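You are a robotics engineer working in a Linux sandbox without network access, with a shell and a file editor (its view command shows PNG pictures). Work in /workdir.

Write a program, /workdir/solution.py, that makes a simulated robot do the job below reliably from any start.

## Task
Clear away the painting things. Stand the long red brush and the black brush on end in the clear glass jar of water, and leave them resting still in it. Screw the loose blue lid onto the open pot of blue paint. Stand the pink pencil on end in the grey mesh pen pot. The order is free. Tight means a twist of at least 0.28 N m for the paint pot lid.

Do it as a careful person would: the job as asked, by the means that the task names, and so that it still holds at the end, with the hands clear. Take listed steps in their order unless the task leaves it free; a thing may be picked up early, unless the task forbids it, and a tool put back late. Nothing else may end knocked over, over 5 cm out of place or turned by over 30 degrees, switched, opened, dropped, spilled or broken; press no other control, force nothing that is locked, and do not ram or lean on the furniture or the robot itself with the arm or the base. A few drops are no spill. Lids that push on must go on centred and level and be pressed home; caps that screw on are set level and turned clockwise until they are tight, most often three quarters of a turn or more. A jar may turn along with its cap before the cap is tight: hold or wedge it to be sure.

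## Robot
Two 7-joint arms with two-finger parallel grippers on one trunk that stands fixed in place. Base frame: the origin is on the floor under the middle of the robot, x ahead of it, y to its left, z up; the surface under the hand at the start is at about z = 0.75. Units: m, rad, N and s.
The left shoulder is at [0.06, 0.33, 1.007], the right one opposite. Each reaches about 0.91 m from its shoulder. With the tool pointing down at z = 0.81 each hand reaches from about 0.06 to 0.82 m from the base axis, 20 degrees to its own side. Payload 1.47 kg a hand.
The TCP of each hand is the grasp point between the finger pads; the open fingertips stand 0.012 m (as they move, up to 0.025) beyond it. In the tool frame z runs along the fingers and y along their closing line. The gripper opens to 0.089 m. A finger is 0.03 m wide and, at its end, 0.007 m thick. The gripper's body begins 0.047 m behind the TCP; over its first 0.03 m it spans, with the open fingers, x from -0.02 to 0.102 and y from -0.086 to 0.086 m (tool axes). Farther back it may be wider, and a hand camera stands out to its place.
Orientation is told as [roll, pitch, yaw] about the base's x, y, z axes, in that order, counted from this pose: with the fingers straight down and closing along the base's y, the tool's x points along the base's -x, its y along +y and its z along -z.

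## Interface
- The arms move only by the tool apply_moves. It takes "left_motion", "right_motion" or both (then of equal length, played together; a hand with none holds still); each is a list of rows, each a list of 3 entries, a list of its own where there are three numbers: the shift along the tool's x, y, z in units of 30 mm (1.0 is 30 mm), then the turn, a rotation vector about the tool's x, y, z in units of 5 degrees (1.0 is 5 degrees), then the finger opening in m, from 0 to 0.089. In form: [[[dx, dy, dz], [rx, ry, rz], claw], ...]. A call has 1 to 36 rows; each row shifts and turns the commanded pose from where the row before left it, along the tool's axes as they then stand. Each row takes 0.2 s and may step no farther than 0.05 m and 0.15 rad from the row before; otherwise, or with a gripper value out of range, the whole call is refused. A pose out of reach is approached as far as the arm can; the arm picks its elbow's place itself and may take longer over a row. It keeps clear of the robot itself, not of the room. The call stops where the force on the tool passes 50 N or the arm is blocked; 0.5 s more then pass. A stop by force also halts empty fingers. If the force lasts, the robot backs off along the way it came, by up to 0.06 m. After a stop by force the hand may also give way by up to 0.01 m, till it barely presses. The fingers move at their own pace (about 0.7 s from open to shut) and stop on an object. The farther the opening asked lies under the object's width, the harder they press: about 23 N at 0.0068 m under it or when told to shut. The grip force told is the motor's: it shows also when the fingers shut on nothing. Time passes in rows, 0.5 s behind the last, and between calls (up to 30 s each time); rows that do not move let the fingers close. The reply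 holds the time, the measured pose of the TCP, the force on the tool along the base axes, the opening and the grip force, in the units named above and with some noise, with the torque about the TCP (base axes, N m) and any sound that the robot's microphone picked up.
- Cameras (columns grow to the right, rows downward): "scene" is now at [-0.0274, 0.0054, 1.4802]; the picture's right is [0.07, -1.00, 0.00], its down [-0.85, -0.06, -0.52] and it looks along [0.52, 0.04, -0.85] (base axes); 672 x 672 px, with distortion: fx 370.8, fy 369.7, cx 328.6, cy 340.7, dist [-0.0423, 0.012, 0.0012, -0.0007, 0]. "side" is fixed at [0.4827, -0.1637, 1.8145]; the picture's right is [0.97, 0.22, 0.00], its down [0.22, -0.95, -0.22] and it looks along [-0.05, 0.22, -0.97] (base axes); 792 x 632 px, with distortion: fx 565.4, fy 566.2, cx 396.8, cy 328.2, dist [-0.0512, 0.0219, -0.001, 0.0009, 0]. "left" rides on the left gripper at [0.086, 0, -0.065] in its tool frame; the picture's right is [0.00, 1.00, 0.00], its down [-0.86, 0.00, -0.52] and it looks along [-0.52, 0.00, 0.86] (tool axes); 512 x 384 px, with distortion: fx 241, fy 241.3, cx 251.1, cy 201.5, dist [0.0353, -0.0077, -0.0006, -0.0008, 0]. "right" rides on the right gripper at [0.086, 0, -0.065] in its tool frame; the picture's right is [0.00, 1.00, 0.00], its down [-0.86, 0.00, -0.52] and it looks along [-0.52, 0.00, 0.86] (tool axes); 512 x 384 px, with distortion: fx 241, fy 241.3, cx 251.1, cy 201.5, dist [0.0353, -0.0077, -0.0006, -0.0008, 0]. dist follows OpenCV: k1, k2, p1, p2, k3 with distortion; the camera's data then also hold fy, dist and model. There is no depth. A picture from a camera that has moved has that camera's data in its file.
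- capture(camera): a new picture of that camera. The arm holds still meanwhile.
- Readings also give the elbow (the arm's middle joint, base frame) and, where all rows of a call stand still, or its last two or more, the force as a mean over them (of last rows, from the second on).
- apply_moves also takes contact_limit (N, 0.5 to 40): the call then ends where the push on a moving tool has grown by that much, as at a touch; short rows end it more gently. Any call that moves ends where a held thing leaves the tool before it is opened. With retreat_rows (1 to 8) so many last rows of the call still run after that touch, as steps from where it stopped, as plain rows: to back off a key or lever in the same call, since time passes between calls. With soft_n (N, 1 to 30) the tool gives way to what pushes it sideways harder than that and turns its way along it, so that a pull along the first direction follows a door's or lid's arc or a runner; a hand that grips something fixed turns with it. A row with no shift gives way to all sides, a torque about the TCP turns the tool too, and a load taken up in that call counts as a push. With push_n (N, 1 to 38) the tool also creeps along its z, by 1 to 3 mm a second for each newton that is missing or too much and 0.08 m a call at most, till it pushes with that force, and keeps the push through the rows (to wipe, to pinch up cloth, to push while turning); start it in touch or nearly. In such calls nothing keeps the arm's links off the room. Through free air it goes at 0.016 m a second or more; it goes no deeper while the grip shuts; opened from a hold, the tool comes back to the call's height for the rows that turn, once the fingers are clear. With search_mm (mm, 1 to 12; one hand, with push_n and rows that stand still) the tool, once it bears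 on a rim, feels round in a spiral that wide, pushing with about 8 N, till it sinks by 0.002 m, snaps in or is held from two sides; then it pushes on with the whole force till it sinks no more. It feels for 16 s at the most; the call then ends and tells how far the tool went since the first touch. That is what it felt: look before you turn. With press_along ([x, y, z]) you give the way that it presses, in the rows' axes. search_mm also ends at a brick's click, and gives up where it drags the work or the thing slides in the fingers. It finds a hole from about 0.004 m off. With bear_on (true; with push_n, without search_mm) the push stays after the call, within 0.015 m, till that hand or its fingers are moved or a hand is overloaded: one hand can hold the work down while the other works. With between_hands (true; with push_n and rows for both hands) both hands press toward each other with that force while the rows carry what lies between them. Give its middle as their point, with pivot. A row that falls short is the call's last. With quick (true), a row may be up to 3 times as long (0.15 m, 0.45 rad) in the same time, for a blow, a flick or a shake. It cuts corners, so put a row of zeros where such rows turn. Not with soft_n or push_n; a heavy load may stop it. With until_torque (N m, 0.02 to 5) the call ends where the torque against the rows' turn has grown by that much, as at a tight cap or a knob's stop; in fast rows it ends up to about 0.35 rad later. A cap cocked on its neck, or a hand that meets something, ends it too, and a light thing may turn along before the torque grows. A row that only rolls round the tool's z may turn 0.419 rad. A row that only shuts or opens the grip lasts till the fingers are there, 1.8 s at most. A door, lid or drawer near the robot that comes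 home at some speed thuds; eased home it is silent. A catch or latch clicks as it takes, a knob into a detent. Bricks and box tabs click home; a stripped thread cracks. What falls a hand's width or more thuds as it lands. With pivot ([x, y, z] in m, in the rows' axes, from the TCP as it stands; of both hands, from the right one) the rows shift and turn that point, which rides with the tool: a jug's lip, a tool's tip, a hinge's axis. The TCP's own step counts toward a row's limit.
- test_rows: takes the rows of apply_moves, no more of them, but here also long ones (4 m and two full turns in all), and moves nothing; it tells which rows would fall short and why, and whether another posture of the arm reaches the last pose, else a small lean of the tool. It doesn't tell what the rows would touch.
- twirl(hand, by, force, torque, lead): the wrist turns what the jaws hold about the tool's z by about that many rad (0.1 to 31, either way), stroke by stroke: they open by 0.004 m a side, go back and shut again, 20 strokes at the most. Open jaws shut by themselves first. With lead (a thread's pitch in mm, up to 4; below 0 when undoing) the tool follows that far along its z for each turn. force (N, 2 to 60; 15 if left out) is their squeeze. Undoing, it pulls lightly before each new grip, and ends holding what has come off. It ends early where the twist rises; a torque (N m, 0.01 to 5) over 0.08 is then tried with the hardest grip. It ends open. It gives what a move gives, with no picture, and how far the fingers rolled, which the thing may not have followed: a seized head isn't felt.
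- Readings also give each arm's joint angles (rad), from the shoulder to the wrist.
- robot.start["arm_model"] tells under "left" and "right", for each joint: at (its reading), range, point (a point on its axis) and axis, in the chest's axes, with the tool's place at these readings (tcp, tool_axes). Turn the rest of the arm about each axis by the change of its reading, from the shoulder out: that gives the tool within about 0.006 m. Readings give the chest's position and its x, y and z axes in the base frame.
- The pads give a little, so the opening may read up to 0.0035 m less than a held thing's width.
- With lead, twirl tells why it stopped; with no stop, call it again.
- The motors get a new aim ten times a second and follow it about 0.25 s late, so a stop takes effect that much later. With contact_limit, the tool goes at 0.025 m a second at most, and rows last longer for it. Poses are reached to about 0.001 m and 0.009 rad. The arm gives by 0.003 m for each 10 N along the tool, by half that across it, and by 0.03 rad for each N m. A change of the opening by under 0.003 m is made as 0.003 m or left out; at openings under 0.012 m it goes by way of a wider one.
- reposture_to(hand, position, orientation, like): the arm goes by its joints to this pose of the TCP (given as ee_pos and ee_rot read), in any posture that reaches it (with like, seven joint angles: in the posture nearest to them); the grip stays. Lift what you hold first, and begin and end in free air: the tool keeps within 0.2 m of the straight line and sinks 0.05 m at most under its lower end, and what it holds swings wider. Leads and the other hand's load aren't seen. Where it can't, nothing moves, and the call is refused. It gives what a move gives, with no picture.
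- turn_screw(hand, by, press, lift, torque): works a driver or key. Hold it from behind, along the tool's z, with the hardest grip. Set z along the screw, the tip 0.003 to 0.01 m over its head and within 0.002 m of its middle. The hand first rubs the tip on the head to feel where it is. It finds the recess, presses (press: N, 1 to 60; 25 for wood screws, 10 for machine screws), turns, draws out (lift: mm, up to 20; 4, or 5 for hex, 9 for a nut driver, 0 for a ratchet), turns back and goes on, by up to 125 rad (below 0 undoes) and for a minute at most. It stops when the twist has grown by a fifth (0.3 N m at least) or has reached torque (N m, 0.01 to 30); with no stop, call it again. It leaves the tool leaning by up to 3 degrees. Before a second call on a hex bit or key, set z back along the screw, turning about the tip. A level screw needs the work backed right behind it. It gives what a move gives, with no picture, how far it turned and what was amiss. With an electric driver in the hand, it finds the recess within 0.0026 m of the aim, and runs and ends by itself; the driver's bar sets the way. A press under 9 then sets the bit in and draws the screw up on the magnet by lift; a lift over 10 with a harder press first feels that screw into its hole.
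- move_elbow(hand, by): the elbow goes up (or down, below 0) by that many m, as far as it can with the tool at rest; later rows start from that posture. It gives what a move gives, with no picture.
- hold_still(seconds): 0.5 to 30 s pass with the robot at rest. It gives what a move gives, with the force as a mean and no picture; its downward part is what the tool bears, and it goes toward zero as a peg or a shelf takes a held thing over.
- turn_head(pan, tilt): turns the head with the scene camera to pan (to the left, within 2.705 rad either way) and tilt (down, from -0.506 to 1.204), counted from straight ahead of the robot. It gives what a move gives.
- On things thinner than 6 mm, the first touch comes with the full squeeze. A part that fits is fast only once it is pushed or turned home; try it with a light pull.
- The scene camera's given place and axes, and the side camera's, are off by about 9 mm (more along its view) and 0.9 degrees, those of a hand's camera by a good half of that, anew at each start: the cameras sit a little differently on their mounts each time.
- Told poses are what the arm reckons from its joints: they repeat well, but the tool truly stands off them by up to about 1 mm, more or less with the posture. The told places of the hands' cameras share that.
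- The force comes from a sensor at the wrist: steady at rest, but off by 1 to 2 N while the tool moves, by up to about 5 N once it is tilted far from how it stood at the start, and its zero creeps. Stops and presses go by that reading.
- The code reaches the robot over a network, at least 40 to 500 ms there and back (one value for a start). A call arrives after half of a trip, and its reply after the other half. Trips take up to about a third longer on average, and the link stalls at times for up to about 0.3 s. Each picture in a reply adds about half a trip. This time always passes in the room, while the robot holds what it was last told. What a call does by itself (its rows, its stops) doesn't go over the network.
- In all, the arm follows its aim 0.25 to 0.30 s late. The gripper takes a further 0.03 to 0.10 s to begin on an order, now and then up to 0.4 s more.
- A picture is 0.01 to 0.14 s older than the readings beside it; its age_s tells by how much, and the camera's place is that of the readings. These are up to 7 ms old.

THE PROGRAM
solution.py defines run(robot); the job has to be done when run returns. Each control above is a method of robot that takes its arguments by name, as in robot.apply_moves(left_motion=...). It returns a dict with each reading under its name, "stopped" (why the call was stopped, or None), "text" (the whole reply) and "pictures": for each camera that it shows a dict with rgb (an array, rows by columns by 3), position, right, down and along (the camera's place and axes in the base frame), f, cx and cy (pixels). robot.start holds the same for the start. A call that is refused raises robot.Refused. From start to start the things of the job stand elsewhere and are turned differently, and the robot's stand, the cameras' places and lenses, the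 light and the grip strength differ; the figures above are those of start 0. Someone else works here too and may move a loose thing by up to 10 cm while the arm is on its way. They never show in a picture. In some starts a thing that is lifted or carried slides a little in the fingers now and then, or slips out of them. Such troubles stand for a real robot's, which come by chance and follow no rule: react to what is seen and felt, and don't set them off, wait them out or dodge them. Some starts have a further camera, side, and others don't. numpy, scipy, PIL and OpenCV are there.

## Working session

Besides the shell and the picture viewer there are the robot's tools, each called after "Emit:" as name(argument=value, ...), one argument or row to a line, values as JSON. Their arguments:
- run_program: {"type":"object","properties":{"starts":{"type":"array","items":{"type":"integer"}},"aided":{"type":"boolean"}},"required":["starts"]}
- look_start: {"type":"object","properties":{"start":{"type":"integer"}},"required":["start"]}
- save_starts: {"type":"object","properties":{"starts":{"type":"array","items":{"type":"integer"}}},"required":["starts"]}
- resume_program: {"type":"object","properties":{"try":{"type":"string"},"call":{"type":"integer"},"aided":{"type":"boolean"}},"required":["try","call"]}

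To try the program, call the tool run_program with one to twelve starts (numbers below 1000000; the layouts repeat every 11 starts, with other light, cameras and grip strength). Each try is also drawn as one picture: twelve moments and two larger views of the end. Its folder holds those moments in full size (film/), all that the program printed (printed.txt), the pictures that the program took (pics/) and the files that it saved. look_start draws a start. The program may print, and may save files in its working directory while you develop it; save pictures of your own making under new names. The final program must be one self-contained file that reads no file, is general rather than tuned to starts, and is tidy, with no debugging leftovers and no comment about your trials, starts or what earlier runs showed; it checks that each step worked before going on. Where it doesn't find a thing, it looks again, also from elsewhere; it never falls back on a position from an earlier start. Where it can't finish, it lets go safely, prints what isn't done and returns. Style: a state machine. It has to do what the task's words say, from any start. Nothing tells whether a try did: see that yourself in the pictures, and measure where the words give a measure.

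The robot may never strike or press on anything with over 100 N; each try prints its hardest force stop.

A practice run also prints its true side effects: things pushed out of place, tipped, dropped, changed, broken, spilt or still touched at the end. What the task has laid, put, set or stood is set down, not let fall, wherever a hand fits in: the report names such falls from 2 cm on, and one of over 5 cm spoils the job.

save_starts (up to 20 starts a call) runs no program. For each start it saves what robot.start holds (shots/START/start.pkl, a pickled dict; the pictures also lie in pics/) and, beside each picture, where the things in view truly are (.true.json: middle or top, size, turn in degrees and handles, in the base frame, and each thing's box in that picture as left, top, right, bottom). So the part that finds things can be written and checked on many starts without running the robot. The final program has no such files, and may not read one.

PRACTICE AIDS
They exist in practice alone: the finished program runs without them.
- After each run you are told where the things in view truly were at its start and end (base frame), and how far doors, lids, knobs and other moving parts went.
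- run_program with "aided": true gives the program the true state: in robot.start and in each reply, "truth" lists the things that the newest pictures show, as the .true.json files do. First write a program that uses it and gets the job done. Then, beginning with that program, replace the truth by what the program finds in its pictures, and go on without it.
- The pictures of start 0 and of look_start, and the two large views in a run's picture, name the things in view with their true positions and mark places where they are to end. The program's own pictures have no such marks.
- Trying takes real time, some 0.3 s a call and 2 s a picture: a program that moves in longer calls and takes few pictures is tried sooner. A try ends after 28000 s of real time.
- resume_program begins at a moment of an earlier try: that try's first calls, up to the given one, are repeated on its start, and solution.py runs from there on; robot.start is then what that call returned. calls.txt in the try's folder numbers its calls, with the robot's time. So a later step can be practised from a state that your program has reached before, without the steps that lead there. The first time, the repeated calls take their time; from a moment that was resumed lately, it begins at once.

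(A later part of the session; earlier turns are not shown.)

```bash
cd /workdir; cat src/80_sticks.py src/90_machine.py; cat exp/trace.py; cat sumry.sh
```

```text
# --------------------------------------------------------------------------- the sticks

STICK_OPENING = 0.02
Lean = namedtuple("Lean", "up down")
LEANS = (Lean(0.0, 0.0), Lean(rad(12), 0.0), Lean(rad(12), rad(6)))
Stance = namedtuple("Stance", "azimuth aside roll")


class StickWork(Handling):
    """Picks the pencil and the brushes off the table and stands them in their vessels."""
    flipped = False

    def _grasp_routes(self, name, grips, either_way, leans):
        """Down onto the stick with the fingertips on the table, the camera towards the stick's top."""
        stick, hand, routes = self.scene.sticks[name], hand_balls(STICK_OPENING), []
        for (rank, grip), flipped, lean in itertools.product(enumerate(grips), (False, True)[:1 + either_way], leans):
            way = stick.reversed() if flipped else stick
            grasp = Pose(way.point(grip), tool_axes(-UP, way.direction)).leaned(lean.down)
            grasp = grasp.backed(fingertip(STICK_OPENING))
            grasp = grasp.shifted((TABLE - lowest(place_balls(hand, *grasp))) * UP)
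            raised = grasp.leaned(lean.up)
            poses = [raised.shifted(0.15 * UP + 0.02 * way.direction), raised.shifted(0.11 * UP), grasp]
            cost = self.scene.tightness(hand, poses, 0.003, 0.015, ("table", name))
            routes.append(Route(cost + 0.2 * rank + 2 * lean.up + 20 * lean.down, poses, (grip, flipped, *lean)))
        return routes

    def take(self, name):
        """Picks the stick up by its handle. Returns the arm, or None if no hand gets at the handle."""
        kind = STICKS[name]
        return self._pick(name, lambda: self._grasp_routes(name, kind.grips, kind.either_end, LEANS[:2]))

    def shift(self, name):
        """Moves the stick, held wherever there is room, to where its handle can be taken."""
        length = STICKS[name].length
        grips = sorted(np.arange(0.02, length - 0.015, 0.015), key=lambda grip: abs(grip - length / 2))
        arm = self._pick(name, lambda: self._grasp_routes(name, grips, True, LEANS))
        if arm is None:
            raise Setback(f"no hand gets at the {name}")
        self.lay_down(arm)

    def _pick(self, name, routes):
        arm, route = self.reach_for(name, routes)
        if arm is None:
            return None
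        _, above, grasp = route.poses
        arm.set_fingers(STICK_OPENING)
        arm.go(above, grasp.shifted(0.014 * UP))
        if arm.touch_down(0.02) is None or arm.pose.p[2] > grasp.p[2] + 0.003:
            raise Setback(f"the fingers do not reach the table beside the {name}")
        if not 0.004 < arm.set_fingers(0.0) < 2 * STICKS[name].radius + 0.003:
            raise Setback(f"the fingers did not close on the {name}")
        stick, self.flipped = self.scene.sticks.pop(name), route.detail[1]
        stick = stick.reversed() if self.flipped else stick
        self._note_stick(arm, name, Stick(*(arm.pose.local(stick) * (1, 0, 1))))
        arm.go(above)
        return arm

    @staticmethod
    def _note_stick(arm, name, held):
        arm.load = Load(name, held, held.balls(STICKS[name].radius))

    @staticmethod
    def _check_held(arm):
        if not arm.holds():
            raise Setback(f"the {arm.load.name} has slipped out of the fingers")

    def _standing_route(self, arm, stance):
        """Foot first through the vessel's mouth, down to a lean against the rim, and away."""
        held, kind = arm.load.place, STICKS[arm.load.name]
        vessel, xy = ROUNDS[kind.vessel], self.scene.rounds[kind.vessel]
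        u, side = heading(stance.azimuth), stance.aside * heading(stance.azimuth + math.pi / 2)
        reach = math.sqrt((vessel.bore - kind.radius - 0.004) ** 2 - stance.aside ** 2)
        foot = at_height(xy, vessel.floor + 0.002) + side - 0.45 * reach * u
        lean = unit(at_height(xy, vessel.height) + side + reach * u - foot)
        R = rotation(stance.roll * lean) @ tool_axes(np.cross(lean, np.cross(u, lean)), lean)
        R = R @ tool_axes(np.cross(held.direction, (0, 1, 0)), held.direction).T
        feet = [at_height(xy, vessel.height + 0.025) + side, at_height(xy, vessel.height - 0.015) + side, foot]
        inward = [Pose(place - R @ held.foot, R) for place in feet]
        outward = [inward[-1].backed(0.045), inward[-1].backed(0.055).shifted(0.09 * UP)]
        cost = abs(stance.roll) + 25 * abs(stance.aside)
        cost += self.scene.tightness(arm.load.balls, inward, 0.002, 0.009, ("table", kind.vessel))
        if cost < math.inf:
            cost += self.scene.tightness(hand_balls(0.024), inward + outward, 0.004, 0.025)
        return Route(cost, inward + outward, stance)

    def stand(self, arm):
        """Stands the held stick in its vessel while the other hand's camera watches."""
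        name, watcher = arm.load.name, self.body.other(arm)
        vessel = STICKS[name].vessel
        stances = [Stance(*values) for values in itertools.product(
            around(20), (0.0, -0.008, 0.008, -0.014, 0.014), np.radians([0, -25, 25, -50, 50]))]
        tried = []
        for _ in range(5):
            self.planner.park(watcher)
            routes = [self._standing_route(arm, stance) for stance in stances]
            plan = self.planner.begin(self.planner.plans(arm, routes, most=150, tries=8), f"the {vessel}")
            keep_off = self.planner.arm_balls(arm, plan.postures).reshape(-1, 4)
            stick = Stick(*arm.pose.world(arm.load.place))
            view = self.eyes.look_across(watcher, vessel, stick, arm.pose.R[:, 1], keep_off, tried)
            tried.append(view.camera.p)
            route = self._line_up(arm, plan.route, view)
            if route and self._insert(arm, route):
                break
            stances = [stance for stance in stances if stance.azimuth != plan.route.detail.azimuth]
        else:
            raise Setback(f"the {name} does not go into the {vessel}")
        self.scene.sticks[name] = Stick(*arm.pose.world(arm.load.place))
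        arm.release(0.024)
        arm.go(route.poses[3], step=0.015)
        arm.go(route.poses[4])
        arm.set_fingers(WIDE_OPEN)

    def _line_up(self, arm, planned, view):
        """Corrects the route till the picture shows the foot over the mouth. None if it needs a new plan."""
        name = arm.load.name
        for _ in range(3):
            self._check_held(arm)
            seen = find_held(view, name, arm.pose, arm.load.place, self.flipped)
            if seen:
                self._note_stick(arm, name, seen.place)
            if not self.eyes.refresh(view, STICKS[name].vessel) or not seen:
                return None
            route = self._standing_route(arm, planned.detail)
            distance, angle = route.poses[0].gap(planned.poses[0])
            if route.cost == math.inf or distance > 0.025 or angle > 0.2 or not arm.reaches(*route.poses):
                return None
            correction = np.linalg.norm(route.poses[0].world(seen.place.foot) - arm.pose.world(seen.place.foot))
            arm.go(route.poses[0])
            if correction < 0.008:
                return route
            view = self.eyes.take(self.body.other(arm))
        return None

    def _insert(self, arm, route):
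        """Lowers the stick till its foot stands. Takes it out again if it is not in the vessel."""
        over, mouth, down = route.poses[:3]
        vessel = STICKS[arm.load.name].vessel
        planned = self.scene.rounds[vessel]
        touched = arm.feel(mouth, down.shifted(0.008 * UP), step=0.005) or arm.feel(down.shifted(-0.014 * UP))
        self._check_held(arm)
        seen = find_round(self.eyes.take(self.body.other(arm)), vessel, planned, 0.4)
        moved = seen and np.linalg.norm(seen.place - planned) > 0.008
        if touched and arm.pose.p[2] < down.p[2] + 0.012 and not moved:
            return True
        arm.go(*[pose for pose in (mouth, over) if pose.p[2] > arm.pose.p[2]], step=0.015)
        return False

    def check(self, name):
        """Makes sure, with both hands' cameras, that the stick stands in its vessel and has come to rest."""
        vessel, before = STICKS[name].vessel, None
        for _ in range(6):
            self.body.rest(1.5)
            views = [self.eyes.take(arm) for arm in self.body.arms.values()]
            seen = find_standing(views, name, self.scene.rounds[vessel])
            if seen is None:
                break
            self.scene.sticks[name] = seen.place
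            if before and standing_match(views, name, before.foot[None], before.direction[None]) > 0.85 * seen.score:
                return
            before = seen.place
        raise Setback(f"the {name} is not seen to rest in the {vessel}")
# ------------------------------------------------------------------------ state machine

JOBS = {
    "lid": "screw the lid tight onto the paint pot",
    "pencil": "stand the pencil in the pen pot",
    "black brush": "stand the black brush in the jar",
    "red brush": "stand the red brush in the jar",
}
MOST_ATTEMPTS = 9
MOST_SETBACKS = 36
State = enum.Enum("State", """
    CALIBRATE SURVEY CHOOSE
    TAKE_LID INSPECT_LID SEAT_LID START_THREAD TIGHTEN SHIFT_POT RETURN_POT
    TAKE_STICK SHIFT_STICK STAND_STICK CHECK_STICK
    RECOVER FINISH LET_GO DONE""")
LAST_RESORT = {State.FINISH: State.LET_GO, State.LET_GO: State.DONE}


class ClearAway:
    """The job as a state machine. Each state is a method that returns the next state."""

    def __init__(self, robot):
        self.robot, self.body, self.scene = robot, Body(robot), Scene()
        self.planner = Planner(self.body, self.scene)
        self.eyes = Eyes(self.body, self.scene, self.planner)
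        parts = self.body, self.scene, self.planner, self.eyes
        self.lid, self.sticks = LidWork(*parts), StickWork(*parts)
        self.done, self.attempts, self.setbacks = set(), Counter(), 0
        self.job = self.arm = self.pot_home = self.free_turn = None
        self.just_surveyed = False

    def run(self):
        state = State.CALIBRATE
        while state is not State.DONE:
            try:
                state = getattr(self, state.name.lower())()
            except (Setback, self.robot.Refused) as trouble:
                print(f"{state.name}: {trouble}")
                self.setbacks += 1
                state = LAST_RESORT.get(state, State.RECOVER if self.setbacks < MOST_SETBACKS else State.FINISH)
        for job, words in JOBS.items():
            print("done:" if job in self.done else "NOT DONE:", words)

    def calibrate(self):
        for arm in self.body.arms.values():
            if arm.name not in self.eyes.corrections and self.attempts[arm.name] < 3:
                self.attempts[arm.name] += 1
                self.eyes.calibrate(arm)
        return State.SURVEY

    def survey(self):
        self.eyes.survey()
        for name in STICKS:
            standing = name in self.scene.sticks and self.scene.sticks[name].stands
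            (self.done.add if standing else self.done.discard)(name)
        if "closed pot" not in self.scene.rounds:
            self.done.discard("lid")
        self.just_surveyed = True
        return State.CHOOSE

    def choose(self):
        rounds, sticks = self.scene.rounds, self.scene.sticks
        left = [job for job in JOBS if job not in self.done and self.attempts[job] < MOST_ATTEMPTS]
        just_surveyed, self.just_surveyed = self.just_surveyed, False
        pot_away = self.pot_home is not None and self.lid.pot_name in rounds
        if pot_away and "lid" not in left and self.attempts["pot"] < 3:
            return State.RETURN_POT
        if not left:
            return State.FINISH if just_surveyed else State.SURVEY
        self.job = min(left, key=lambda job: self.attempts[job] // 3)
        self.attempts[self.job] += 1
        if self.job == "lid" and "closed pot" in rounds:
            return State.INSPECT_LID
        if self.job == "lid" and "lid" in rounds and "open pot" in rounds:
            return State.TAKE_LID
        if self.job in sticks and STICKS[self.job].vessel in rounds:
            return State.TAKE_STICK
        raise Setback(f"did not find what it takes to {JOBS[self.job]}")

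    def take_lid(self):
        self.arm = self.lid.take()
        return State.SEAT_LID if self.arm else State.SHIFT_POT

    def inspect_lid(self):
        self.arm = self.lid.take_off_if_askew()
        return State.SEAT_LID if self.arm else State.TIGHTEN

    def seat_lid(self):
        self.free_turn = self.lid.seat(self.arm)
        return State.START_THREAD

    def start_thread(self):
        self.lid.start_thread(self.arm, self.free_turn)
        return State.TIGHTEN

    def tighten(self):
        twist = self.lid.tighten()
        if twist is None:
            return State.SHIFT_POT
        print(f"the lid is tight at a twist of {twist:.2f} N m")
        self.done.add("lid")
        return State.CHOOSE

    def shift_pot(self):
        if self.pot_home is None:
            self.pot_home = self.scene.rounds[self.lid.pot_name]
        self.lid.move_pot(self.lid.roomy_place())
        return State.CHOOSE

    def return_pot(self):
        self.attempts["pot"] += 1
        if np.linalg.norm(self.scene.rounds[self.lid.pot_name] - self.pot_home) > 0.035:
            self.lid.move_pot(self.pot_home)
        self.pot_home = None
        return State.CHOOSE

    def take_stick(self):
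        self.arm = self.sticks.take(self.job)
        return State.STAND_STICK if self.arm else State.SHIFT_STICK

    def shift_stick(self):
        self.sticks.shift(self.job)
        return State.SURVEY

    def stand_stick(self):
        self.sticks.stand(self.arm)
        return State.CHECK_STICK

    def check_stick(self):
        self.sticks.check(self.job)
        self.done.add(self.job)
        return State.CHOOSE

    def recover(self):
        """Gets both hands up and empty, so that the table can be looked over afresh."""
        arms = sorted(self.body.arms.values(), key=lambda arm: -arm.pose.p[2])
        for arm in arms:
            arm.aim = arm.pose
            if not arm.holds():
                arm.load = None
            self.sticks.withdraw(arm)
        for arm in arms:
            if arm.load:
                self.planner.park(self.body.other(arm))
                self.sticks.lay_down(arm)
        return State.CALIBRATE

    def finish(self):
        self.recover()
        for arm in self.body.arms.values():
            self.planner.park(arm)
        self.body.rest(2.0)
        return State.DONE

    def let_go(self):
        for arm in self.body.arms.values():
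            if arm.load and arm.holds():
                self.sticks.let_go(arm)
        return State.DONE


def run(robot):
    ClearAway(robot).run()

# ---- dev: logging and saving of views
import pickle, time, builtins, traceback
np.set_printoptions(precision=4, suppress=True, linewidth=160)
NAMES={'art brush':'red brush','paste brush':'black brush','coloured pencil':'pencil','rinsing jar':'jar','pen pot':'pen pot','paint pot':'pot','paint pot lid':'lid'}
LOG=open('log.txt','w'); DEV={'n':0,'state':'','body':None}
def log(*a): print('%6.1f'%DEV['body'].readings['time'],*a,file=LOG,flush=True)
def truths(rep):
    return {NAMES[t['name']]:t for t in rep.get('truth',[]) if t['name'] in NAMES and not (t['name']=='coloured pencil' and t['centre'][0]>0.85)}
class Tap:
    def __init__(s,r): s.r=r; s.last=None; s.calls=0
    def __getattr__(s,k):
        v=getattr(s.r,k)
        if k in('start','Refused'): return v
        def f(**kw):
            s.calls+=1
            try: rep=v(**kw)
            except s.r.Refused as e: log('   refused',k,str(e)[:200]); raise
            if k=='capture': s.last=rep
            if rep.get('stopped') and 'as much as was asked' not in rep['stopped']: log('   stopped',k,s.calls,rep['stopped'][:160])
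            if k=='test_rows' and 'fall short' in rep['text']: log('   short',rep['text'][:200])
            for l in rep.get('text','').split('\n'):
                if 'sound' in l.lower() or 'heard' in l.lower(): log('   sound',s.calls,l[:160])
            return rep
        return f
_vi=View.__init__
def vinit(self,picture,correction,robot_balls): _vi(self,picture,correction,robot_balls); self.robot_balls=robot_balls
View.__init__=vinit
_take=Eyes.take
def take(self,arm):
    v=_take(self,arm); rep=self.body.robot.last; v.truth=truths(rep); v.n=DEV['n']; DEV['n']+=1
    caller=traceback.extract_stack(limit=2)[0].name
    d=dict(picture=rep['pictures'][arm.name],truth=v.truth,all=rep.get('truth'),hand=arm.name,state=DEV['state'],caller=caller,balls=v.robot_balls,correction=self.corrections.get(arm.name),
        arms={a.name:dict(p=a.pose.p,R=a.pose.R,opening=a.opening,load=a.load and (a.load.name,np.array(a.load.place))) for a in self.body.arms.values()},
        rounds=dict(self.scene.rounds),sticks={k:np.array(s) for k,s in self.scene.sticks.items()},job=DEV.get('job'))
    pickle.dump(d,open('v%03d.pkl'%v.n,'wb')); log('   view',v.n,arm.name,caller,'call',self.body.robot.calls)
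    return v
Eyes.take=take
def wrap_state(name):
    f=getattr(ClearAway,name)
    def g(self):
        DEV['state']=name; DEV['job']=self.job; log(name.upper(),self.job,'call',self.robot.calls,'cpu %.0f'%time.process_time())
        try: return f(self)
        except Exception as e: log('!!',repr(e)); raise
    setattr(ClearAway,name,g)
for s in State:
    if s.name!='DONE': wrap_state(s.name.lower())
_begin=Planner.begin
def begin(self,plans,what):
    try: p=_begin(self,plans,what)
    except Setback:
        log('   noplan',what,len(plans),[round(float(self.room(q.arm,q.postures[:1])[0]),3) for q in plans[:6]],plans and self.room(plans[0].arm,plans[0].arm.posture[None])); raise
    if not what.startswith(('park','look down')): log('   plan',what,p.arm.name,'n',len(plans),'rank',[id(q) for q in plans].index(id(p)),'cost %.2f route %.2f'%(p.cost,p.route.cost),np.array(p.route.detail) if p.route.detail is not None else '')
    return p
Planner.begin=begin
def mm(x): return np.round(1e3*np.asarray(x),1)
def wrap(name,tell):
    f=globals()[name]
    def g(*a,**k):
        r=f(*a,**k); t=tell(r,*a,**k)
        if t: log('      ',name,t)
        return r
    globals()[name]=g
def t_lid(r,view,guess,face):
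    t=view.truth.get('lid'); p=view.truth.get('pot')
    return 'none' if r is None else 'z %.1f tilt %.1f from guess %s'%(1e3*(r.centre[2]-TABLE),np.degrees(r.tilt),mm(r.centre-guess))+(' err %s lid-pot true %s'%(mm(r.centre-t['centre']-0.006*UP),mm(np.subtract(t['centre'],p['centre'])[:2])) if t and p else '')
wrap('fit_lid',t_lid)
def t_held(r,view,name,tool,guess,flipped):
    t=view.truth.get(name)
    return 'none' if r is None else '%.2f foot-guess %s'%(r.score,mm(r.place.foot-guess.foot))+(' err %s'%mm(r.place.middle-tool.local(t['centre'])) if t else '')
wrap('find_held',t_held)
def t_stand(r,views,name,xy):
    if DEV['state']!='check_stick': return
    t=views[0].truth.get(name) or views[-1].truth.get(name)
    return 'none' if r is None else '%.2f %s'%(r.score,[round(float(standing_match([v],name,r.place.foot[None],r.place.direction[None])[0]),2) for v in views])+(' err %s'%mm(r.place.middle-t['centre']) if t else '')
wrap('find_standing',t_stand)
wrap('fit_mount',lambda r,*a: 'none' if r is None else '%s %s'%(mm(r[:3]),np.round(np.degrees(r[3:]),2)))
def tell(sc): return ' '.join('%s %s'%(n,np.round(x,3)) for n,x in sc.rounds.items())+' | '+' '.join('%s %s%s'%(n,np.round(s.middle[:2],3),'UP' if s.stands else '') for n,s in sc.sticks.items())
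_survey=Eyes.survey
def survey(self): _survey(self); log('   scene',tell(self.scene))
Eyes.survey=survey
_refresh=Eyes.refresh
def refresh(self,view,needed=None):
    a=dict(self.scene.rounds); b=dict(self.scene.sticks); r=_refresh(self,view,needed)
    o=['%s %s'%(n,mm(x-a[n])) for n,x in self.scene.rounds.items() if n==needed or np.linalg.norm(x-a[n])>.008]+['%s %s'%(n,mm(s.foot-b[n].foot)) for n,s in self.scene.sticks.items() if n==needed or np.linalg.norm(s.foot-b[n].foot)>.012]
    log('       refresh',needed,r,*o); return r
Eyes.refresh=refresh
_td=Arm.touch_down
def td(self,depth,force=1.5):
    c=self.robot.calls; z=self.pose.p[2]; r=_td(self,depth,force); log('       touch','sank',mm(z-self.pose.p[2]),'calls',self.robot.calls-c,'F',self.read('contact_force'),'at',None if r is None else mm(r)[:2]); return r
Arm.touch_down=td
def run(robot):
    m=ClearAway(Tap(robot)); DEV['body']=m.body; DEV['m']=m; m.run(); log('END cpu %.0f'%time.process_time())
_wa=Arm.wrench_about
def wa(self,point):
    r=_wa(self,point)
    if DEV['state']=='tighten': DEV.setdefault('tw',[]).append(r[1,2])
    return r
Arm.wrench_about=wa
_tt=LidWork._turn_till_tight
def tt(self,*a):
    DEV['tw']=[]
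    try: return _tt(self,*a)
    finally: log('       twist',len(DEV['tw'])//2,'turner',np.round(DEV['tw'][::2][-12:],2),'holder',np.round(DEV['tw'][1::2][-12:],2))
LidWork._turn_till_tight=tt
#!/bin/bash
# ./sumry.sh TRY : setbacks and retries of each start
for d in runs/$1_start*; do echo "== $d seats $(grep -c 'refresh open pot' $d/log.txt) looks $(grep -c 'plan look at the \(jar\|pen\)' $d/log.txt) surveys $(grep -c '^ *[0-9.]* SURVEY' $d/log.txt) $(grep END $d/log.txt)"; grep -E '!!|sound|noplan|none|refused|SHIFT' $d/log.txt | cut -c1-170; done
```

Emit:
run_program(
  starts=[34,35,36,37,38,39,40,41,42,43,44],
  aided=true,
)

```text
start 34: the program ran to its end; ended at 383 s after 233 calls; force stops 0; side effects: none; picture: runs/018_start34/film.png
truly, at the start (base frame, m): art brush middle [0.589, 0.292, 0.755], turned -98.0 degrees; rinsing jar middle [0.496, -0.029, 0.794], turned -99.0 degrees; paste brush middle [0.503, -0.431, 0.754], turned -5.0 degrees; paint pot middle [0.642, 0.085, 0.775], turned 151.0 degrees; coloured pencil middle [0.697, -0.035, 0.753], turned -33.0 degrees; pen pot middle [0.566, -0.221, 0.799], turned -149.0 degrees; paint pot lid middle [0.5, 0.15, 0.756], turned -90.0 degrees; paper swim ring middle [0.685, -0.265, 0.75], its own corners [[0.674, -0.254, 0.75], [0.674, -0.276, 0.75], [0.696, -0.276, 0.75], [0.696, -0.254, 0.75]], 100% lying open; paper swim ring middle [0.68, -0.335, 0.75], its own corners [[0.669, -0.324, 0.75], [0.669, -0.346, 0.75], [0.691, -0.346, 0.75], [0.691, -0.325, 0.75]], 100% lying open
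truly, at the end (base frame, m): art brush middle [0.589, 0.292, 0.755], turned -98.0 degrees; rinsing jar middle [0.496, -0.029, 0.794], turned -99.0 degrees; paste brush middle [0.503, -0.431, 0.754], turned -5.0 degrees; paint pot middle [0.64, 0.058, 0.775], turned 126.0 degrees; coloured pencil middle [0.697, -0.035, 0.753], turned -33.0 degrees; pen pot middle [0.566, -0.221, 0.799], turned -149.0 degrees
truly, parts that move: black binder clip upper wire turns from 0 (shut) to 160 (open) degrees: -0 at the start, -0 to -0 on the way, -0 at the end; black binder clip jaw turns from 0 (shut) to 38 (open) degrees: -0 at the start, -0 to -0 on the way, -0 at the end; black binder clip lower wire turns from 0 (shut) to 160 (open) degrees: -0 at the start, -0 to -0 on the way, -0 at the end
fault drop0
SEAT_LID: injected drop0
TIGHTEN: the right arm was stopped: stopped in row 2 (right hand): the force on the tool changed by as much as was asked; the commanded pose now lies on the row's line, as far along as the tool got
the lid is tight at a twist of 0.46 N m
done: screw the lid tight onto the paint pot

start 35: the program ran to its end; ended at 676 s after 343 calls; force stops 0; side effects: none; picture: runs/018_start35/film.png
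truly, at the start (base frame, m): art brush middle [0.624, 0.241, 0.755], turned 137.0 degrees; rinsing jar middle [0.669, -0.089, 0.794], turned 104.0 degrees; paste brush middle [0.63, -0.512, 0.754], turned -43.0 degrees; paint pot middle [0.555, -0.061, 0.775], turned 73.0 degrees; coloured pencil middle [0.746, -0.196, 0.753], turned -27.0 degrees; pen pot middle [0.604, -0.33, 0.799], turned -2.0 degrees; paint pot lid middle [0.55, 0.1, 0.756], turned -90.0 degrees; paper swim ring middle [0.735, -0.315, 0.75], its own corners [[0.724, -0.304, 0.75], [0.724, -0.326, 0.75], [0.746, -0.326, 0.75], [0.746, -0.304, 0.75]], 100% lying open; paper swim ring middle [0.73, -0.385, 0.75], its own corners [[0.719, -0.374, 0.75], [0.719, -0.396, 0.75], [0.741, -0.396, 0.75], [0.741, -0.375, 0.75]], 100% lying open
truly, at the end (base frame, m): art brush middle [0.624, 0.241, 0.755], turned 137.0 degrees; rinsing jar middle [0.669, -0.089, 0.794], turned 104.0 degrees; paste brush middle [0.63, -0.512, 0.754], turned -43.0 degrees; paint pot middle [0.559, -0.058, 0.775], turned 73.0 degrees; coloured pencil middle [0.746, -0.196, 0.753], turned -27.0 degrees; pen pot middle [0.604, -0.33, 0.799], turned -2.0 degrees
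truly, parts that move: black binder clip jaw turns from 0 (shut) to 38 (open) degrees: -0 at the start, -0 to -0 on the way, -0 at the end; black binder clip upper wire turns from 0 (shut) to 160 (open) degrees: -0 at the start, -0 to -0 on the way, -0 at the end; black binder clip lower wire turns from 0 (shut) to 160 (open) degrees: -0 at the start, -0 to -0 on the way, -0 at the end
fault off3
SEAT_LID: injected off3
INSPECT_LID: the fingers did not close on the lid
TIGHTEN: the fingers did not close on the lid
CHOOSE: did not find what it takes to screw the lid tight onto the paint pot
CHOOSE: did not find what it takes to screw the lid tight onto the paint pot
CHOOSE: did not find what it takes to screw the lid tight onto the paint pot
CHOOSE: did not find what it takes to screw the lid tight onto the paint pot
CHOOSE: did not find what it takes to screw the lid tight onto the paint pot
CHOOSE: did not find what it takes to screw the lid tight onto the paint pot
NOT DONE: screw the lid tight onto the paint pot

start 36: the program ran to its end; ended at 611 s after 308 calls; force stops 0; side effects: none; picture: runs/018_start36/film.png
truly, at the start (base frame, m): art brush middle [0.564, 0.3, 0.755], turned 51.0 degrees; rinsing jar middle [0.695, -0.025, 0.794], turned -170.0 degrees; paste brush middle [0.542, -0.378, 0.754], turned 133.0 degrees; paint pot middle [0.435, -0.009, 0.775], turned 68.0 degrees; coloured pencil middle [0.688, -0.178, 0.753], turned -143.0 degrees; pen pot middle [0.417, -0.242, 0.799], turned 93.0 degrees; paint pot lid middle [0.5, 0.15, 0.756], turned -90.0 degrees; paper swim ring middle [0.685, -0.265, 0.75], its own corners [[0.674, -0.254, 0.75], [0.674, -0.276, 0.75], [0.696, -0.276, 0.75], [0.696, -0.254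, 0.75]], 100% lying open; paper swim ring middle [0.68, -0.335, 0.75], its own corners [[0.669, -0.324, 0.75], [0.669, -0.346, 0.75], [0.691, -0.346, 0.75], [0.691, -0.325, 0.75]], 100% lying open
truly, at the end (base frame, m): art brush middle [0.564, 0.3, 0.755], turned 51.0 degrees; rinsing jar middle [0.695, -0.025, 0.794], turned -170.0 degrees; paste brush middle [0.542, -0.378, 0.754], turned 133.0 degrees; paint pot middle [0.448, -0.01, 0.775], turned 85.0 degrees; coloured pencil middle [0.688, -0.178, 0.753], turned -143.0 degrees; pen pot middle [0.417, -0.242, 0.799], turned 93.0 degrees
truly, parts that move: black binder clip upper wire turns from 0 (shut) to 160 (open) degrees: -0 at the start, -0 to -0 on the way, -0 at the end; black binder clip jaw turns from 0 (shut) to 38 (open) degrees: -0 at the start, -0 to -0 on the way, -0 at the end; black binder clip lower wire turns from 0 (shut) to 160 (open) degrees: -0 at the start, -0 to -0 on the way, -0 at the end
fault off6
SEAT_LID: the left arm was stopped: stopped (left hand): the held thing left the tool; the commanded pose is now the measured one
TAKE_LID: the lid is not where it was
TAKE_LID: the lid is not where it was
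TAKE_LID: the lid is not where it was
TAKE_LID: the lid is not where it was
TAKE_LID: the lid is not where it was
TAKE_LID: the lid is not where it was
SEAT_LID: the lid has slid in the fingers
TAKE_LID: the lid is not where it was
NOT DONE: screw the lid tight onto the paint pot

start 37: the program ran to its end; ended at 348 s after 188 calls; force stops 0; side effects: none; picture: runs/018_start37/film.png
truly, at the start (base frame, m): art brush middle [0.595, 0.184, 0.755], turned -14.0 degrees; rinsing jar middle [0.506, -0.05, 0.794], turned -168.0 degrees; paste brush middle [0.641, -0.309, 0.754], turned 35.0 degrees; paint pot middle [0.68, 0.031, 0.775], turned 68.0 degrees; coloured pencil middle [0.724, -0.159, 0.753], turned 3.0 degrees; pen pot middle [0.499, -0.211, 0.799], turned -76.0 degrees; paint pot lid middle [0.55, 0.1, 0.756], turned -90.0 degrees
truly, at the end (base frame, m): art brush middle [0.595, 0.184, 0.755], turned -14.0 degrees; rinsing jar middle [0.506, -0.05, 0.794], turned -168.0 degrees; paste brush middle [0.641, -0.309, 0.754], turned 35.0 degrees; paint pot middle [0.678, 0.031, 0.775], turned 65.0 degrees; coloured pencil middle [0.724, -0.159, 0.753], turned 3.0 degrees; pen pot middle [0.499, -0.211, 0.799], turned -76.0 degrees
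truly, parts that move: black binder clip jaw turns from 0 (shut) to 38 (open) degrees: -0 at the start, -0 to -0 on the way, -0 at the end; black binder clip upper wire turns from 0 (shut) to 160 (open) degrees: -0 at the start, -0 to -0 on the way, -0 at the end; black binder clip lower wire turns from 0 (shut) to 160 (open) degrees: -0 at the start, -0 to -0 on the way, -0 at the end
fault off12
SEAT_LID: injected off12
NOT DONE: screw the lid tight onto the paint pot

start 38: the program ran to its end; ended at 239 s after 177 calls; force stops 0; side effects: none; picture: runs/018_start38/film.png
truly, at the start (base frame, m): art brush middle [0.538, 0.423, 0.755], turned 93.0 degrees; rinsing jar middle [0.601, 0.029, 0.794], turned 52.0 degrees; paste brush middle [0.446, -0.266, 0.754], turned -133.0 degrees; paint pot middle [0.462, 0.041, 0.775], turned 94.0 degrees; coloured pencil middle [0.693, -0.139, 0.753], turned 5.0 degrees; pen pot middle [0.441, -0.092, 0.799], turned -64.0 degrees; paint pot lid middle [0.5, 0.2, 0.756], turned -90.0 degrees
truly, at the end (base frame, m): art brush middle [0.538, 0.423, 0.755], turned 93.0 degrees; rinsing jar middle [0.601, 0.029, 0.794], turned 52.0 degrees; paste brush middle [0.446, -0.266, 0.754], turned -133.0 degrees; paint pot middle [0.462, 0.043, 0.775], turned 83.0 degrees; coloured pencil middle [0.693, -0.139, 0.753], turned 5.0 degrees; pen pot middle [0.441, -0.092, 0.799], turned -64.0 degrees
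truly, parts that move: black binder clip upper wire turns from 0 (shut) to 160 (open) degrees: -0 at the start, -0 to -0 on the way, -0 at the end; black binder clip jaw turns from 0 (shut) to 38 (open) degrees: -0 at the start, -0 to -0 on the way, -0 at the end; black binder clip lower wire turns from 0 (shut) to 160 (open) degrees: -0 at the start, -0 to -0 on the way, -0 at the end
fault shiftopen
the lid is tight at a twist of 0.49 N m
done: screw the lid tight onto the paint pot

start 39: the program ran to its end; ended at 234 s after 169 calls; force stops 0; side effects: none; picture: runs/018_start39/film.png
truly, at the start (base frame, m): art brush middle [0.656, 0.194, 0.755], turned -4.0 degrees; rinsing jar middle [0.533, -0.192, 0.794], turned 69.0 degrees; paste brush middle [0.517, -0.507, 0.754], turned -15.0 degrees; paint pot middle [0.529, -0.029, 0.775], turned 31.0 degrees; coloured pencil middle [0.752, -0.223, 0.753], turned 66.0 degrees; pen pot middle [0.607, -0.412, 0.799], turned 81.0 degrees; paint pot lid middle [0.55, 0.1, 0.756], turned -90.0 degrees
truly, at the end (base frame, m): art brush middle [0.656, 0.194, 0.755], turned -4.0 degrees; rinsing jar middle [0.533, -0.192, 0.794], turned 69.0 degrees; paste brush middle [0.517, -0.507, 0.754], turned -15.0 degrees; paint pot middle [0.529, -0.037, 0.775], turned -24.0 degrees; coloured pencil middle [0.752, -0.223, 0.753], turned 66.0 degrees; pen pot middle [0.607, -0.412, 0.799], turned 81.0 degrees
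truly, parts that move: black binder clip jaw turns from 0 (shut) to 38 (open) degrees: -0 at the start, -0 to -0 on the way, -0 at the end; black binder clip upper wire turns from 0 (shut) to 160 (open) degrees: -0 at the start, -0 to -0 on the way, -0 at the end; black binder clip lower wire turns from 0 (shut) to 160 (open) degrees: -0 at the start, -0 to -0 on the way, -0 at the end
fault shiftclosed
the lid is tight at a twist of 0.45 N m
done: screw the lid tight onto the paint pot

start 40: the program ran to its end; ended at 256 s after 189 calls; force stops 0; side effects: none; picture: runs/018_start40/film.png
truly, at the start (base frame, m): art brush middle [0.589, 0.325, 0.755], turned 140.0 degrees; rinsing jar middle [0.541, 0.112, 0.794], turned -32.0 degrees; paste brush middle [0.349, -0.348, 0.754], turned 99.0 degrees; paint pot middle [0.375, 0.041, 0.775], turned -140.0 degrees; coloured pencil middle [0.6, -0.134, 0.753], turned -138.0 degrees; pen pot middle [0.421, -0.175, 0.799], turned 29.0 degrees; paint pot lid middle [0.45, 0.15, 0.756], turned -90.0 degrees
truly, at the end (base frame, m): art brush middle [0.589, 0.325, 0.755], turned 140.0 degrees; rinsing jar middle [0.541, 0.112, 0.794], turned -32.0 degrees; paste brush middle [0.349, -0.348, 0.754], turned 99.0 degrees; paint pot middle [0.375, 0.041, 0.775], turned -142.0 degrees; coloured pencil middle [0.6, -0.134, 0.753], turned -138.0 degrees; pen pot middle [0.421, -0.175, 0.799], turned 29.0 degrees
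truly, parts that move: black binder clip upper wire turns from 0 (shut) to 160 (open) degrees: -0 at the start, -0 to -0 on the way, -0 at the end; black binder clip jaw turns from 0 (shut) to 38 (open) degrees: -0 at the start, -0 to -0 on the way, -0 at the end; black binder clip lower wire turns from 0 (shut) to 160 (open) degrees: -0 at the start, -0 to -0 on the way, -0 at the end
fault drop0
SEAT_LID: injected drop0
the lid is tight at a twist of 0.46 N m
done: screw the lid tight onto the paint pot

start 41: the program ran to its end; ended at 392 s after 220 calls; force stops 0; side effects: none; picture: runs/018_start41/film.png
truly, at the start (base frame, m): art brush middle [0.516, 0.374, 0.755], turned -162.0 degrees; rinsing jar middle [0.548, 0.021, 0.794], turned -39.0 degrees; paste brush middle [0.371, -0.052, 0.754], turned 53.0 degrees; paint pot middle [0.392, 0.093, 0.775], turned 125.0 degrees; coloured pencil middle [0.605, -0.087, 0.753], turned 2.0 degrees; pen pot middle [0.457, -0.271, 0.799], turned 2.0 degrees; paint pot lid middle [0.45, 0.2, 0.756], turned -90.0 degrees
truly, at the end (base frame, m): art brush middle [0.516, 0.374, 0.755], turned -162.0 degrees; rinsing jar middle [0.548, 0.021, 0.794], turned -39.0 degrees; paste brush middle [0.371, -0.052, 0.754], turned 53.0 degrees; paint pot middle [0.393, 0.09, 0.775], turned 108.0 degrees; coloured pencil middle [0.605, -0.087, 0.753], turned 2.0 degrees; pen pot middle [0.457, -0.271, 0.799], turned 2.0 degrees
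truly, parts that move: black binder clip upper wire turns from 0 (shut) to 160 (open) degrees: -0 at the start, -0 to -0 on the way, -0 at the end; black binder clip jaw turns from 0 (shut) to 38 (open) degrees: -0 at the start, -0 to -0 on the way, -0 at the end; black binder clip lower wire turns from 0 (shut) to 160 (open) degrees: -0 at the start, -0 to -0 on the way, -0 at the end; hot glue rod slides from 0 (shut) to 45 (open) mm: 0 at the start, 0 to 0 on the way, 0 at the end
fault off3
SEAT_LID: injected off3
TIGHTEN: the closed pot is not where it was
SEAT_LID: the lid is no longer in the hand
the lid is tight at a twist of 0.47 N m
done: screw the lid tight onto the paint pot

start 42: the program ran to its end; ended at 628 s after 354 calls; force stops 0; side effects: none; picture: runs/018_start42/film.png
truly, at the start (base frame, m): art brush middle [0.544, 0.334, 0.755], turned 170.0 degrees; rinsing jar middle [0.631, 0.051, 0.794], turned 173.0 degrees; paste brush middle [0.531, -0.249, 0.754], turned 71.0 degrees; paint pot middle [0.483, 0.069, 0.775], turned 36.0 degrees; coloured pencil middle [0.673, -0.076, 0.753], turned 60.0 degrees; pen pot middle [0.376, -0.125, 0.799], turned 66.0 degrees; paint pot lid middle [0.45, 0.2, 0.756], turned -90.0 degrees; paper swim ring middle [0.635, -0.215, 0.75], its own corners [[0.624, -0.204, 0.75], [0.624, -0.226, 0.75], [0.646, -0.226, 0.75], [0.646, -0.204, 0.75]], 100% lying open; paper swim ring middle [0.63, -0.285, 0.75], its own corners [[0.619, -0.274, 0.75], [0.619, -0.296, 0.75], [0.641, -0.296, 0.75], [0.641, -0.275, 0.75]], 100% lying open
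truly, at the end (base frame, m): art brush middle [0.544, 0.334, 0.755], turned 170.0 degrees; rinsing jar middle [0.631, 0.051, 0.794], turned 173.0 degrees; paste brush middle [0.531, -0.249, 0.754], turned 71.0 degrees; paint pot middle [0.519, 0.108, 0.775], turned 50.0 degrees; coloured pencil middle [0.673, -0.076, 0.753], turned 60.0 degrees; pen pot middle [0.376, -0.125, 0.799], turned 66.0 degrees; paint pot lid middle [0.5, 0.24, 0.756], turned -71.0 degrees
truly, parts that move: black binder clip upper wire turns from 0 (shut) to 160 (open) degrees: -0 at the start, -0 to -0 on the way, -0 at the end; black binder clip jaw turns from 0 (shut) to 38 (open) degrees: -0 at the start, -0 to -0 on the way, -0 at the end; black binder clip lower wire turns from 0 (shut) to 160 (open) degrees: -0 at the start, -0 to -0 on the way, -0 at the end; hot glue rod slides from 0 (shut) to 45 (open) mm: 0 at the start, 0 to 0 on the way, 0 at the end; glue gun switch slides from 0 (shut) to 8 (open) mm: 0 at the start, 0 to 0 on the way, 0 at the end
fault off6
SEAT_LID: injected off6
SEAT_LID: the lid does not go onto the pot
TAKE_LID: the lid is not where it was
TAKE_LID: the lid is not where it was
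TAKE_LID: the lid is not where it was
TAKE_LID: the lid is not where it was
TAKE_LID: the lid is not where it was
TAKE_LID: the lid is not where it was
TAKE_LID: the lid is not where it was
NOT DONE: screw the lid tight onto the paint pot

start 43: the program ran to its end; ended at 581 s after 338 calls; force stops 0; side effects: none; picture: runs/018_start43/film.png
truly, at the start (base frame, m): art brush middle [0.444, 0.431, 0.755], turned -44.0 degrees; rinsing jar middle [0.501, 0.025, 0.794], turned 127.0 degrees; paste brush middle [0.644, -0.319, 0.754], turned -178.0 degrees; paint pot middle [0.639, 0.13, 0.775], turned 135.0 degrees; coloured pencil middle [0.656, -0.124, 0.753], turned 136.0 degrees; pen pot middle [0.486, -0.323, 0.799], turned -103.0 degrees; paper swim ring middle [0.685, -0.215, 0.75], its own corners [[0.674, -0.204, 0.75], [0.674, -0.226, 0.75], [0.696, -0.226, 0.75], [0.696, -0.204, 0.75]], 100% lying open; paint pot lid middle [0.5, 0.2, 0.756], turned -90.0 degrees; paper swim ring middle [0.68, -0.285, 0.75], its own corners [[0.669, -0.274, 0.75], [0.669, -0.296, 0.75], [0.691, -0.296, 0.75], [0.691, -0.275, 0.75]], 100% lying open
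truly, at the end (base frame, m): art brush middle [0.444, 0.431, 0.755], turned -44.0 degrees; rinsing jar middle [0.501, 0.025, 0.794], turned 127.0 degrees; paste brush middle [0.644, -0.319, 0.754], turned -178.0 degrees; paint pot middle [0.635, 0.131, 0.775], turned 143.0 degrees; coloured pencil middle [0.656, -0.124, 0.753], turned 136.0 degrees; pen pot middle [0.486, -0.323, 0.799], turned -103.0 degrees
truly, parts that move: black binder clip upper wire turns from 0 (shut) to 160 (open) degrees: -0 at the start, -0 to -0 on the way, -0 at the end; black binder clip jaw turns from 0 (shut) to 38 (open) degrees: -0 at the start, -0 to -0 on the way, -0 at the end; black binder clip lower wire turns from 0 (shut) to 160 (open) degrees: -0 at the start, -0 to -0 on the way, -0 at the end
fault off12
SEAT_LID: injected off12
SEAT_LID: the lid has slid in the fingers
TAKE_LID: the lid is not where it was
TAKE_LID: the lid is not where it was
TAKE_LID: the lid is not where it was
TAKE_LID: the lid is not where it was
TAKE_LID: the lid is not where it was
TAKE_LID: the lid is not where it was
TAKE_LID: the lid is not where it was
NOT DONE: screw the lid tight onto the paint pot

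start 44: the program ran to its end; ended at 275 s after 174 calls; force stops 0; side effects: none; picture: runs/018_start44/film.png
truly, at the start (base frame, m): art brush middle [0.508, 0.383, 0.755], turned 42.0 degrees; rinsing jar middle [0.44, 0.105, 0.794], turned 127.0 degrees; paste brush middle [0.569, -0.177, 0.754], turned 178.0 degrees; paint pot middle [0.689, 0.089, 0.775], turned 27.0 degrees; coloured pencil middle [0.718, -0.114, 0.753], turned -123.0 degrees; pen pot middle [0.574, -0.26, 0.799], turned -142.0 degrees; paint pot lid middle [0.5, 0.2, 0.756], turned -90.0 degrees
truly, at the end (base frame, m): art brush middle [0.508, 0.383, 0.755], turned 42.0 degrees; rinsing jar middle [0.44, 0.105, 0.794], turned 127.0 degrees; paste brush middle [0.569, -0.177, 0.754], turned 178.0 degrees; paint pot middle [0.69, 0.089, 0.775], turned -4.0 degrees; coloured pencil middle [0.718, -0.114, 0.753], turned -123.0 degrees; pen pot middle [0.574, -0.26, 0.799], turned -142.0 degrees
truly, parts that move: black binder clip upper wire turns from 0 (shut) to 160 (open) degrees: -0 at the start, -0 to -0 on the way, -0 at the end; black binder clip jaw turns from 0 (shut) to 38 (open) degrees: -0 at the start, -0 to -0 on the way, -0 at the end; black binder clip lower wire turns from 0 (shut) to 160 (open) degrees: -0 at the start, -0 to -0 on the way, -0 at the end; hot glue rod slides from 0 (shut) to 45 (open) mm: 0 at the start, 0 to 0 on the way, 0 at the end
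fault shiftopen
the lid is tight at a twist of 0.47 N m
done: screw the lid tight onto the paint pot
```

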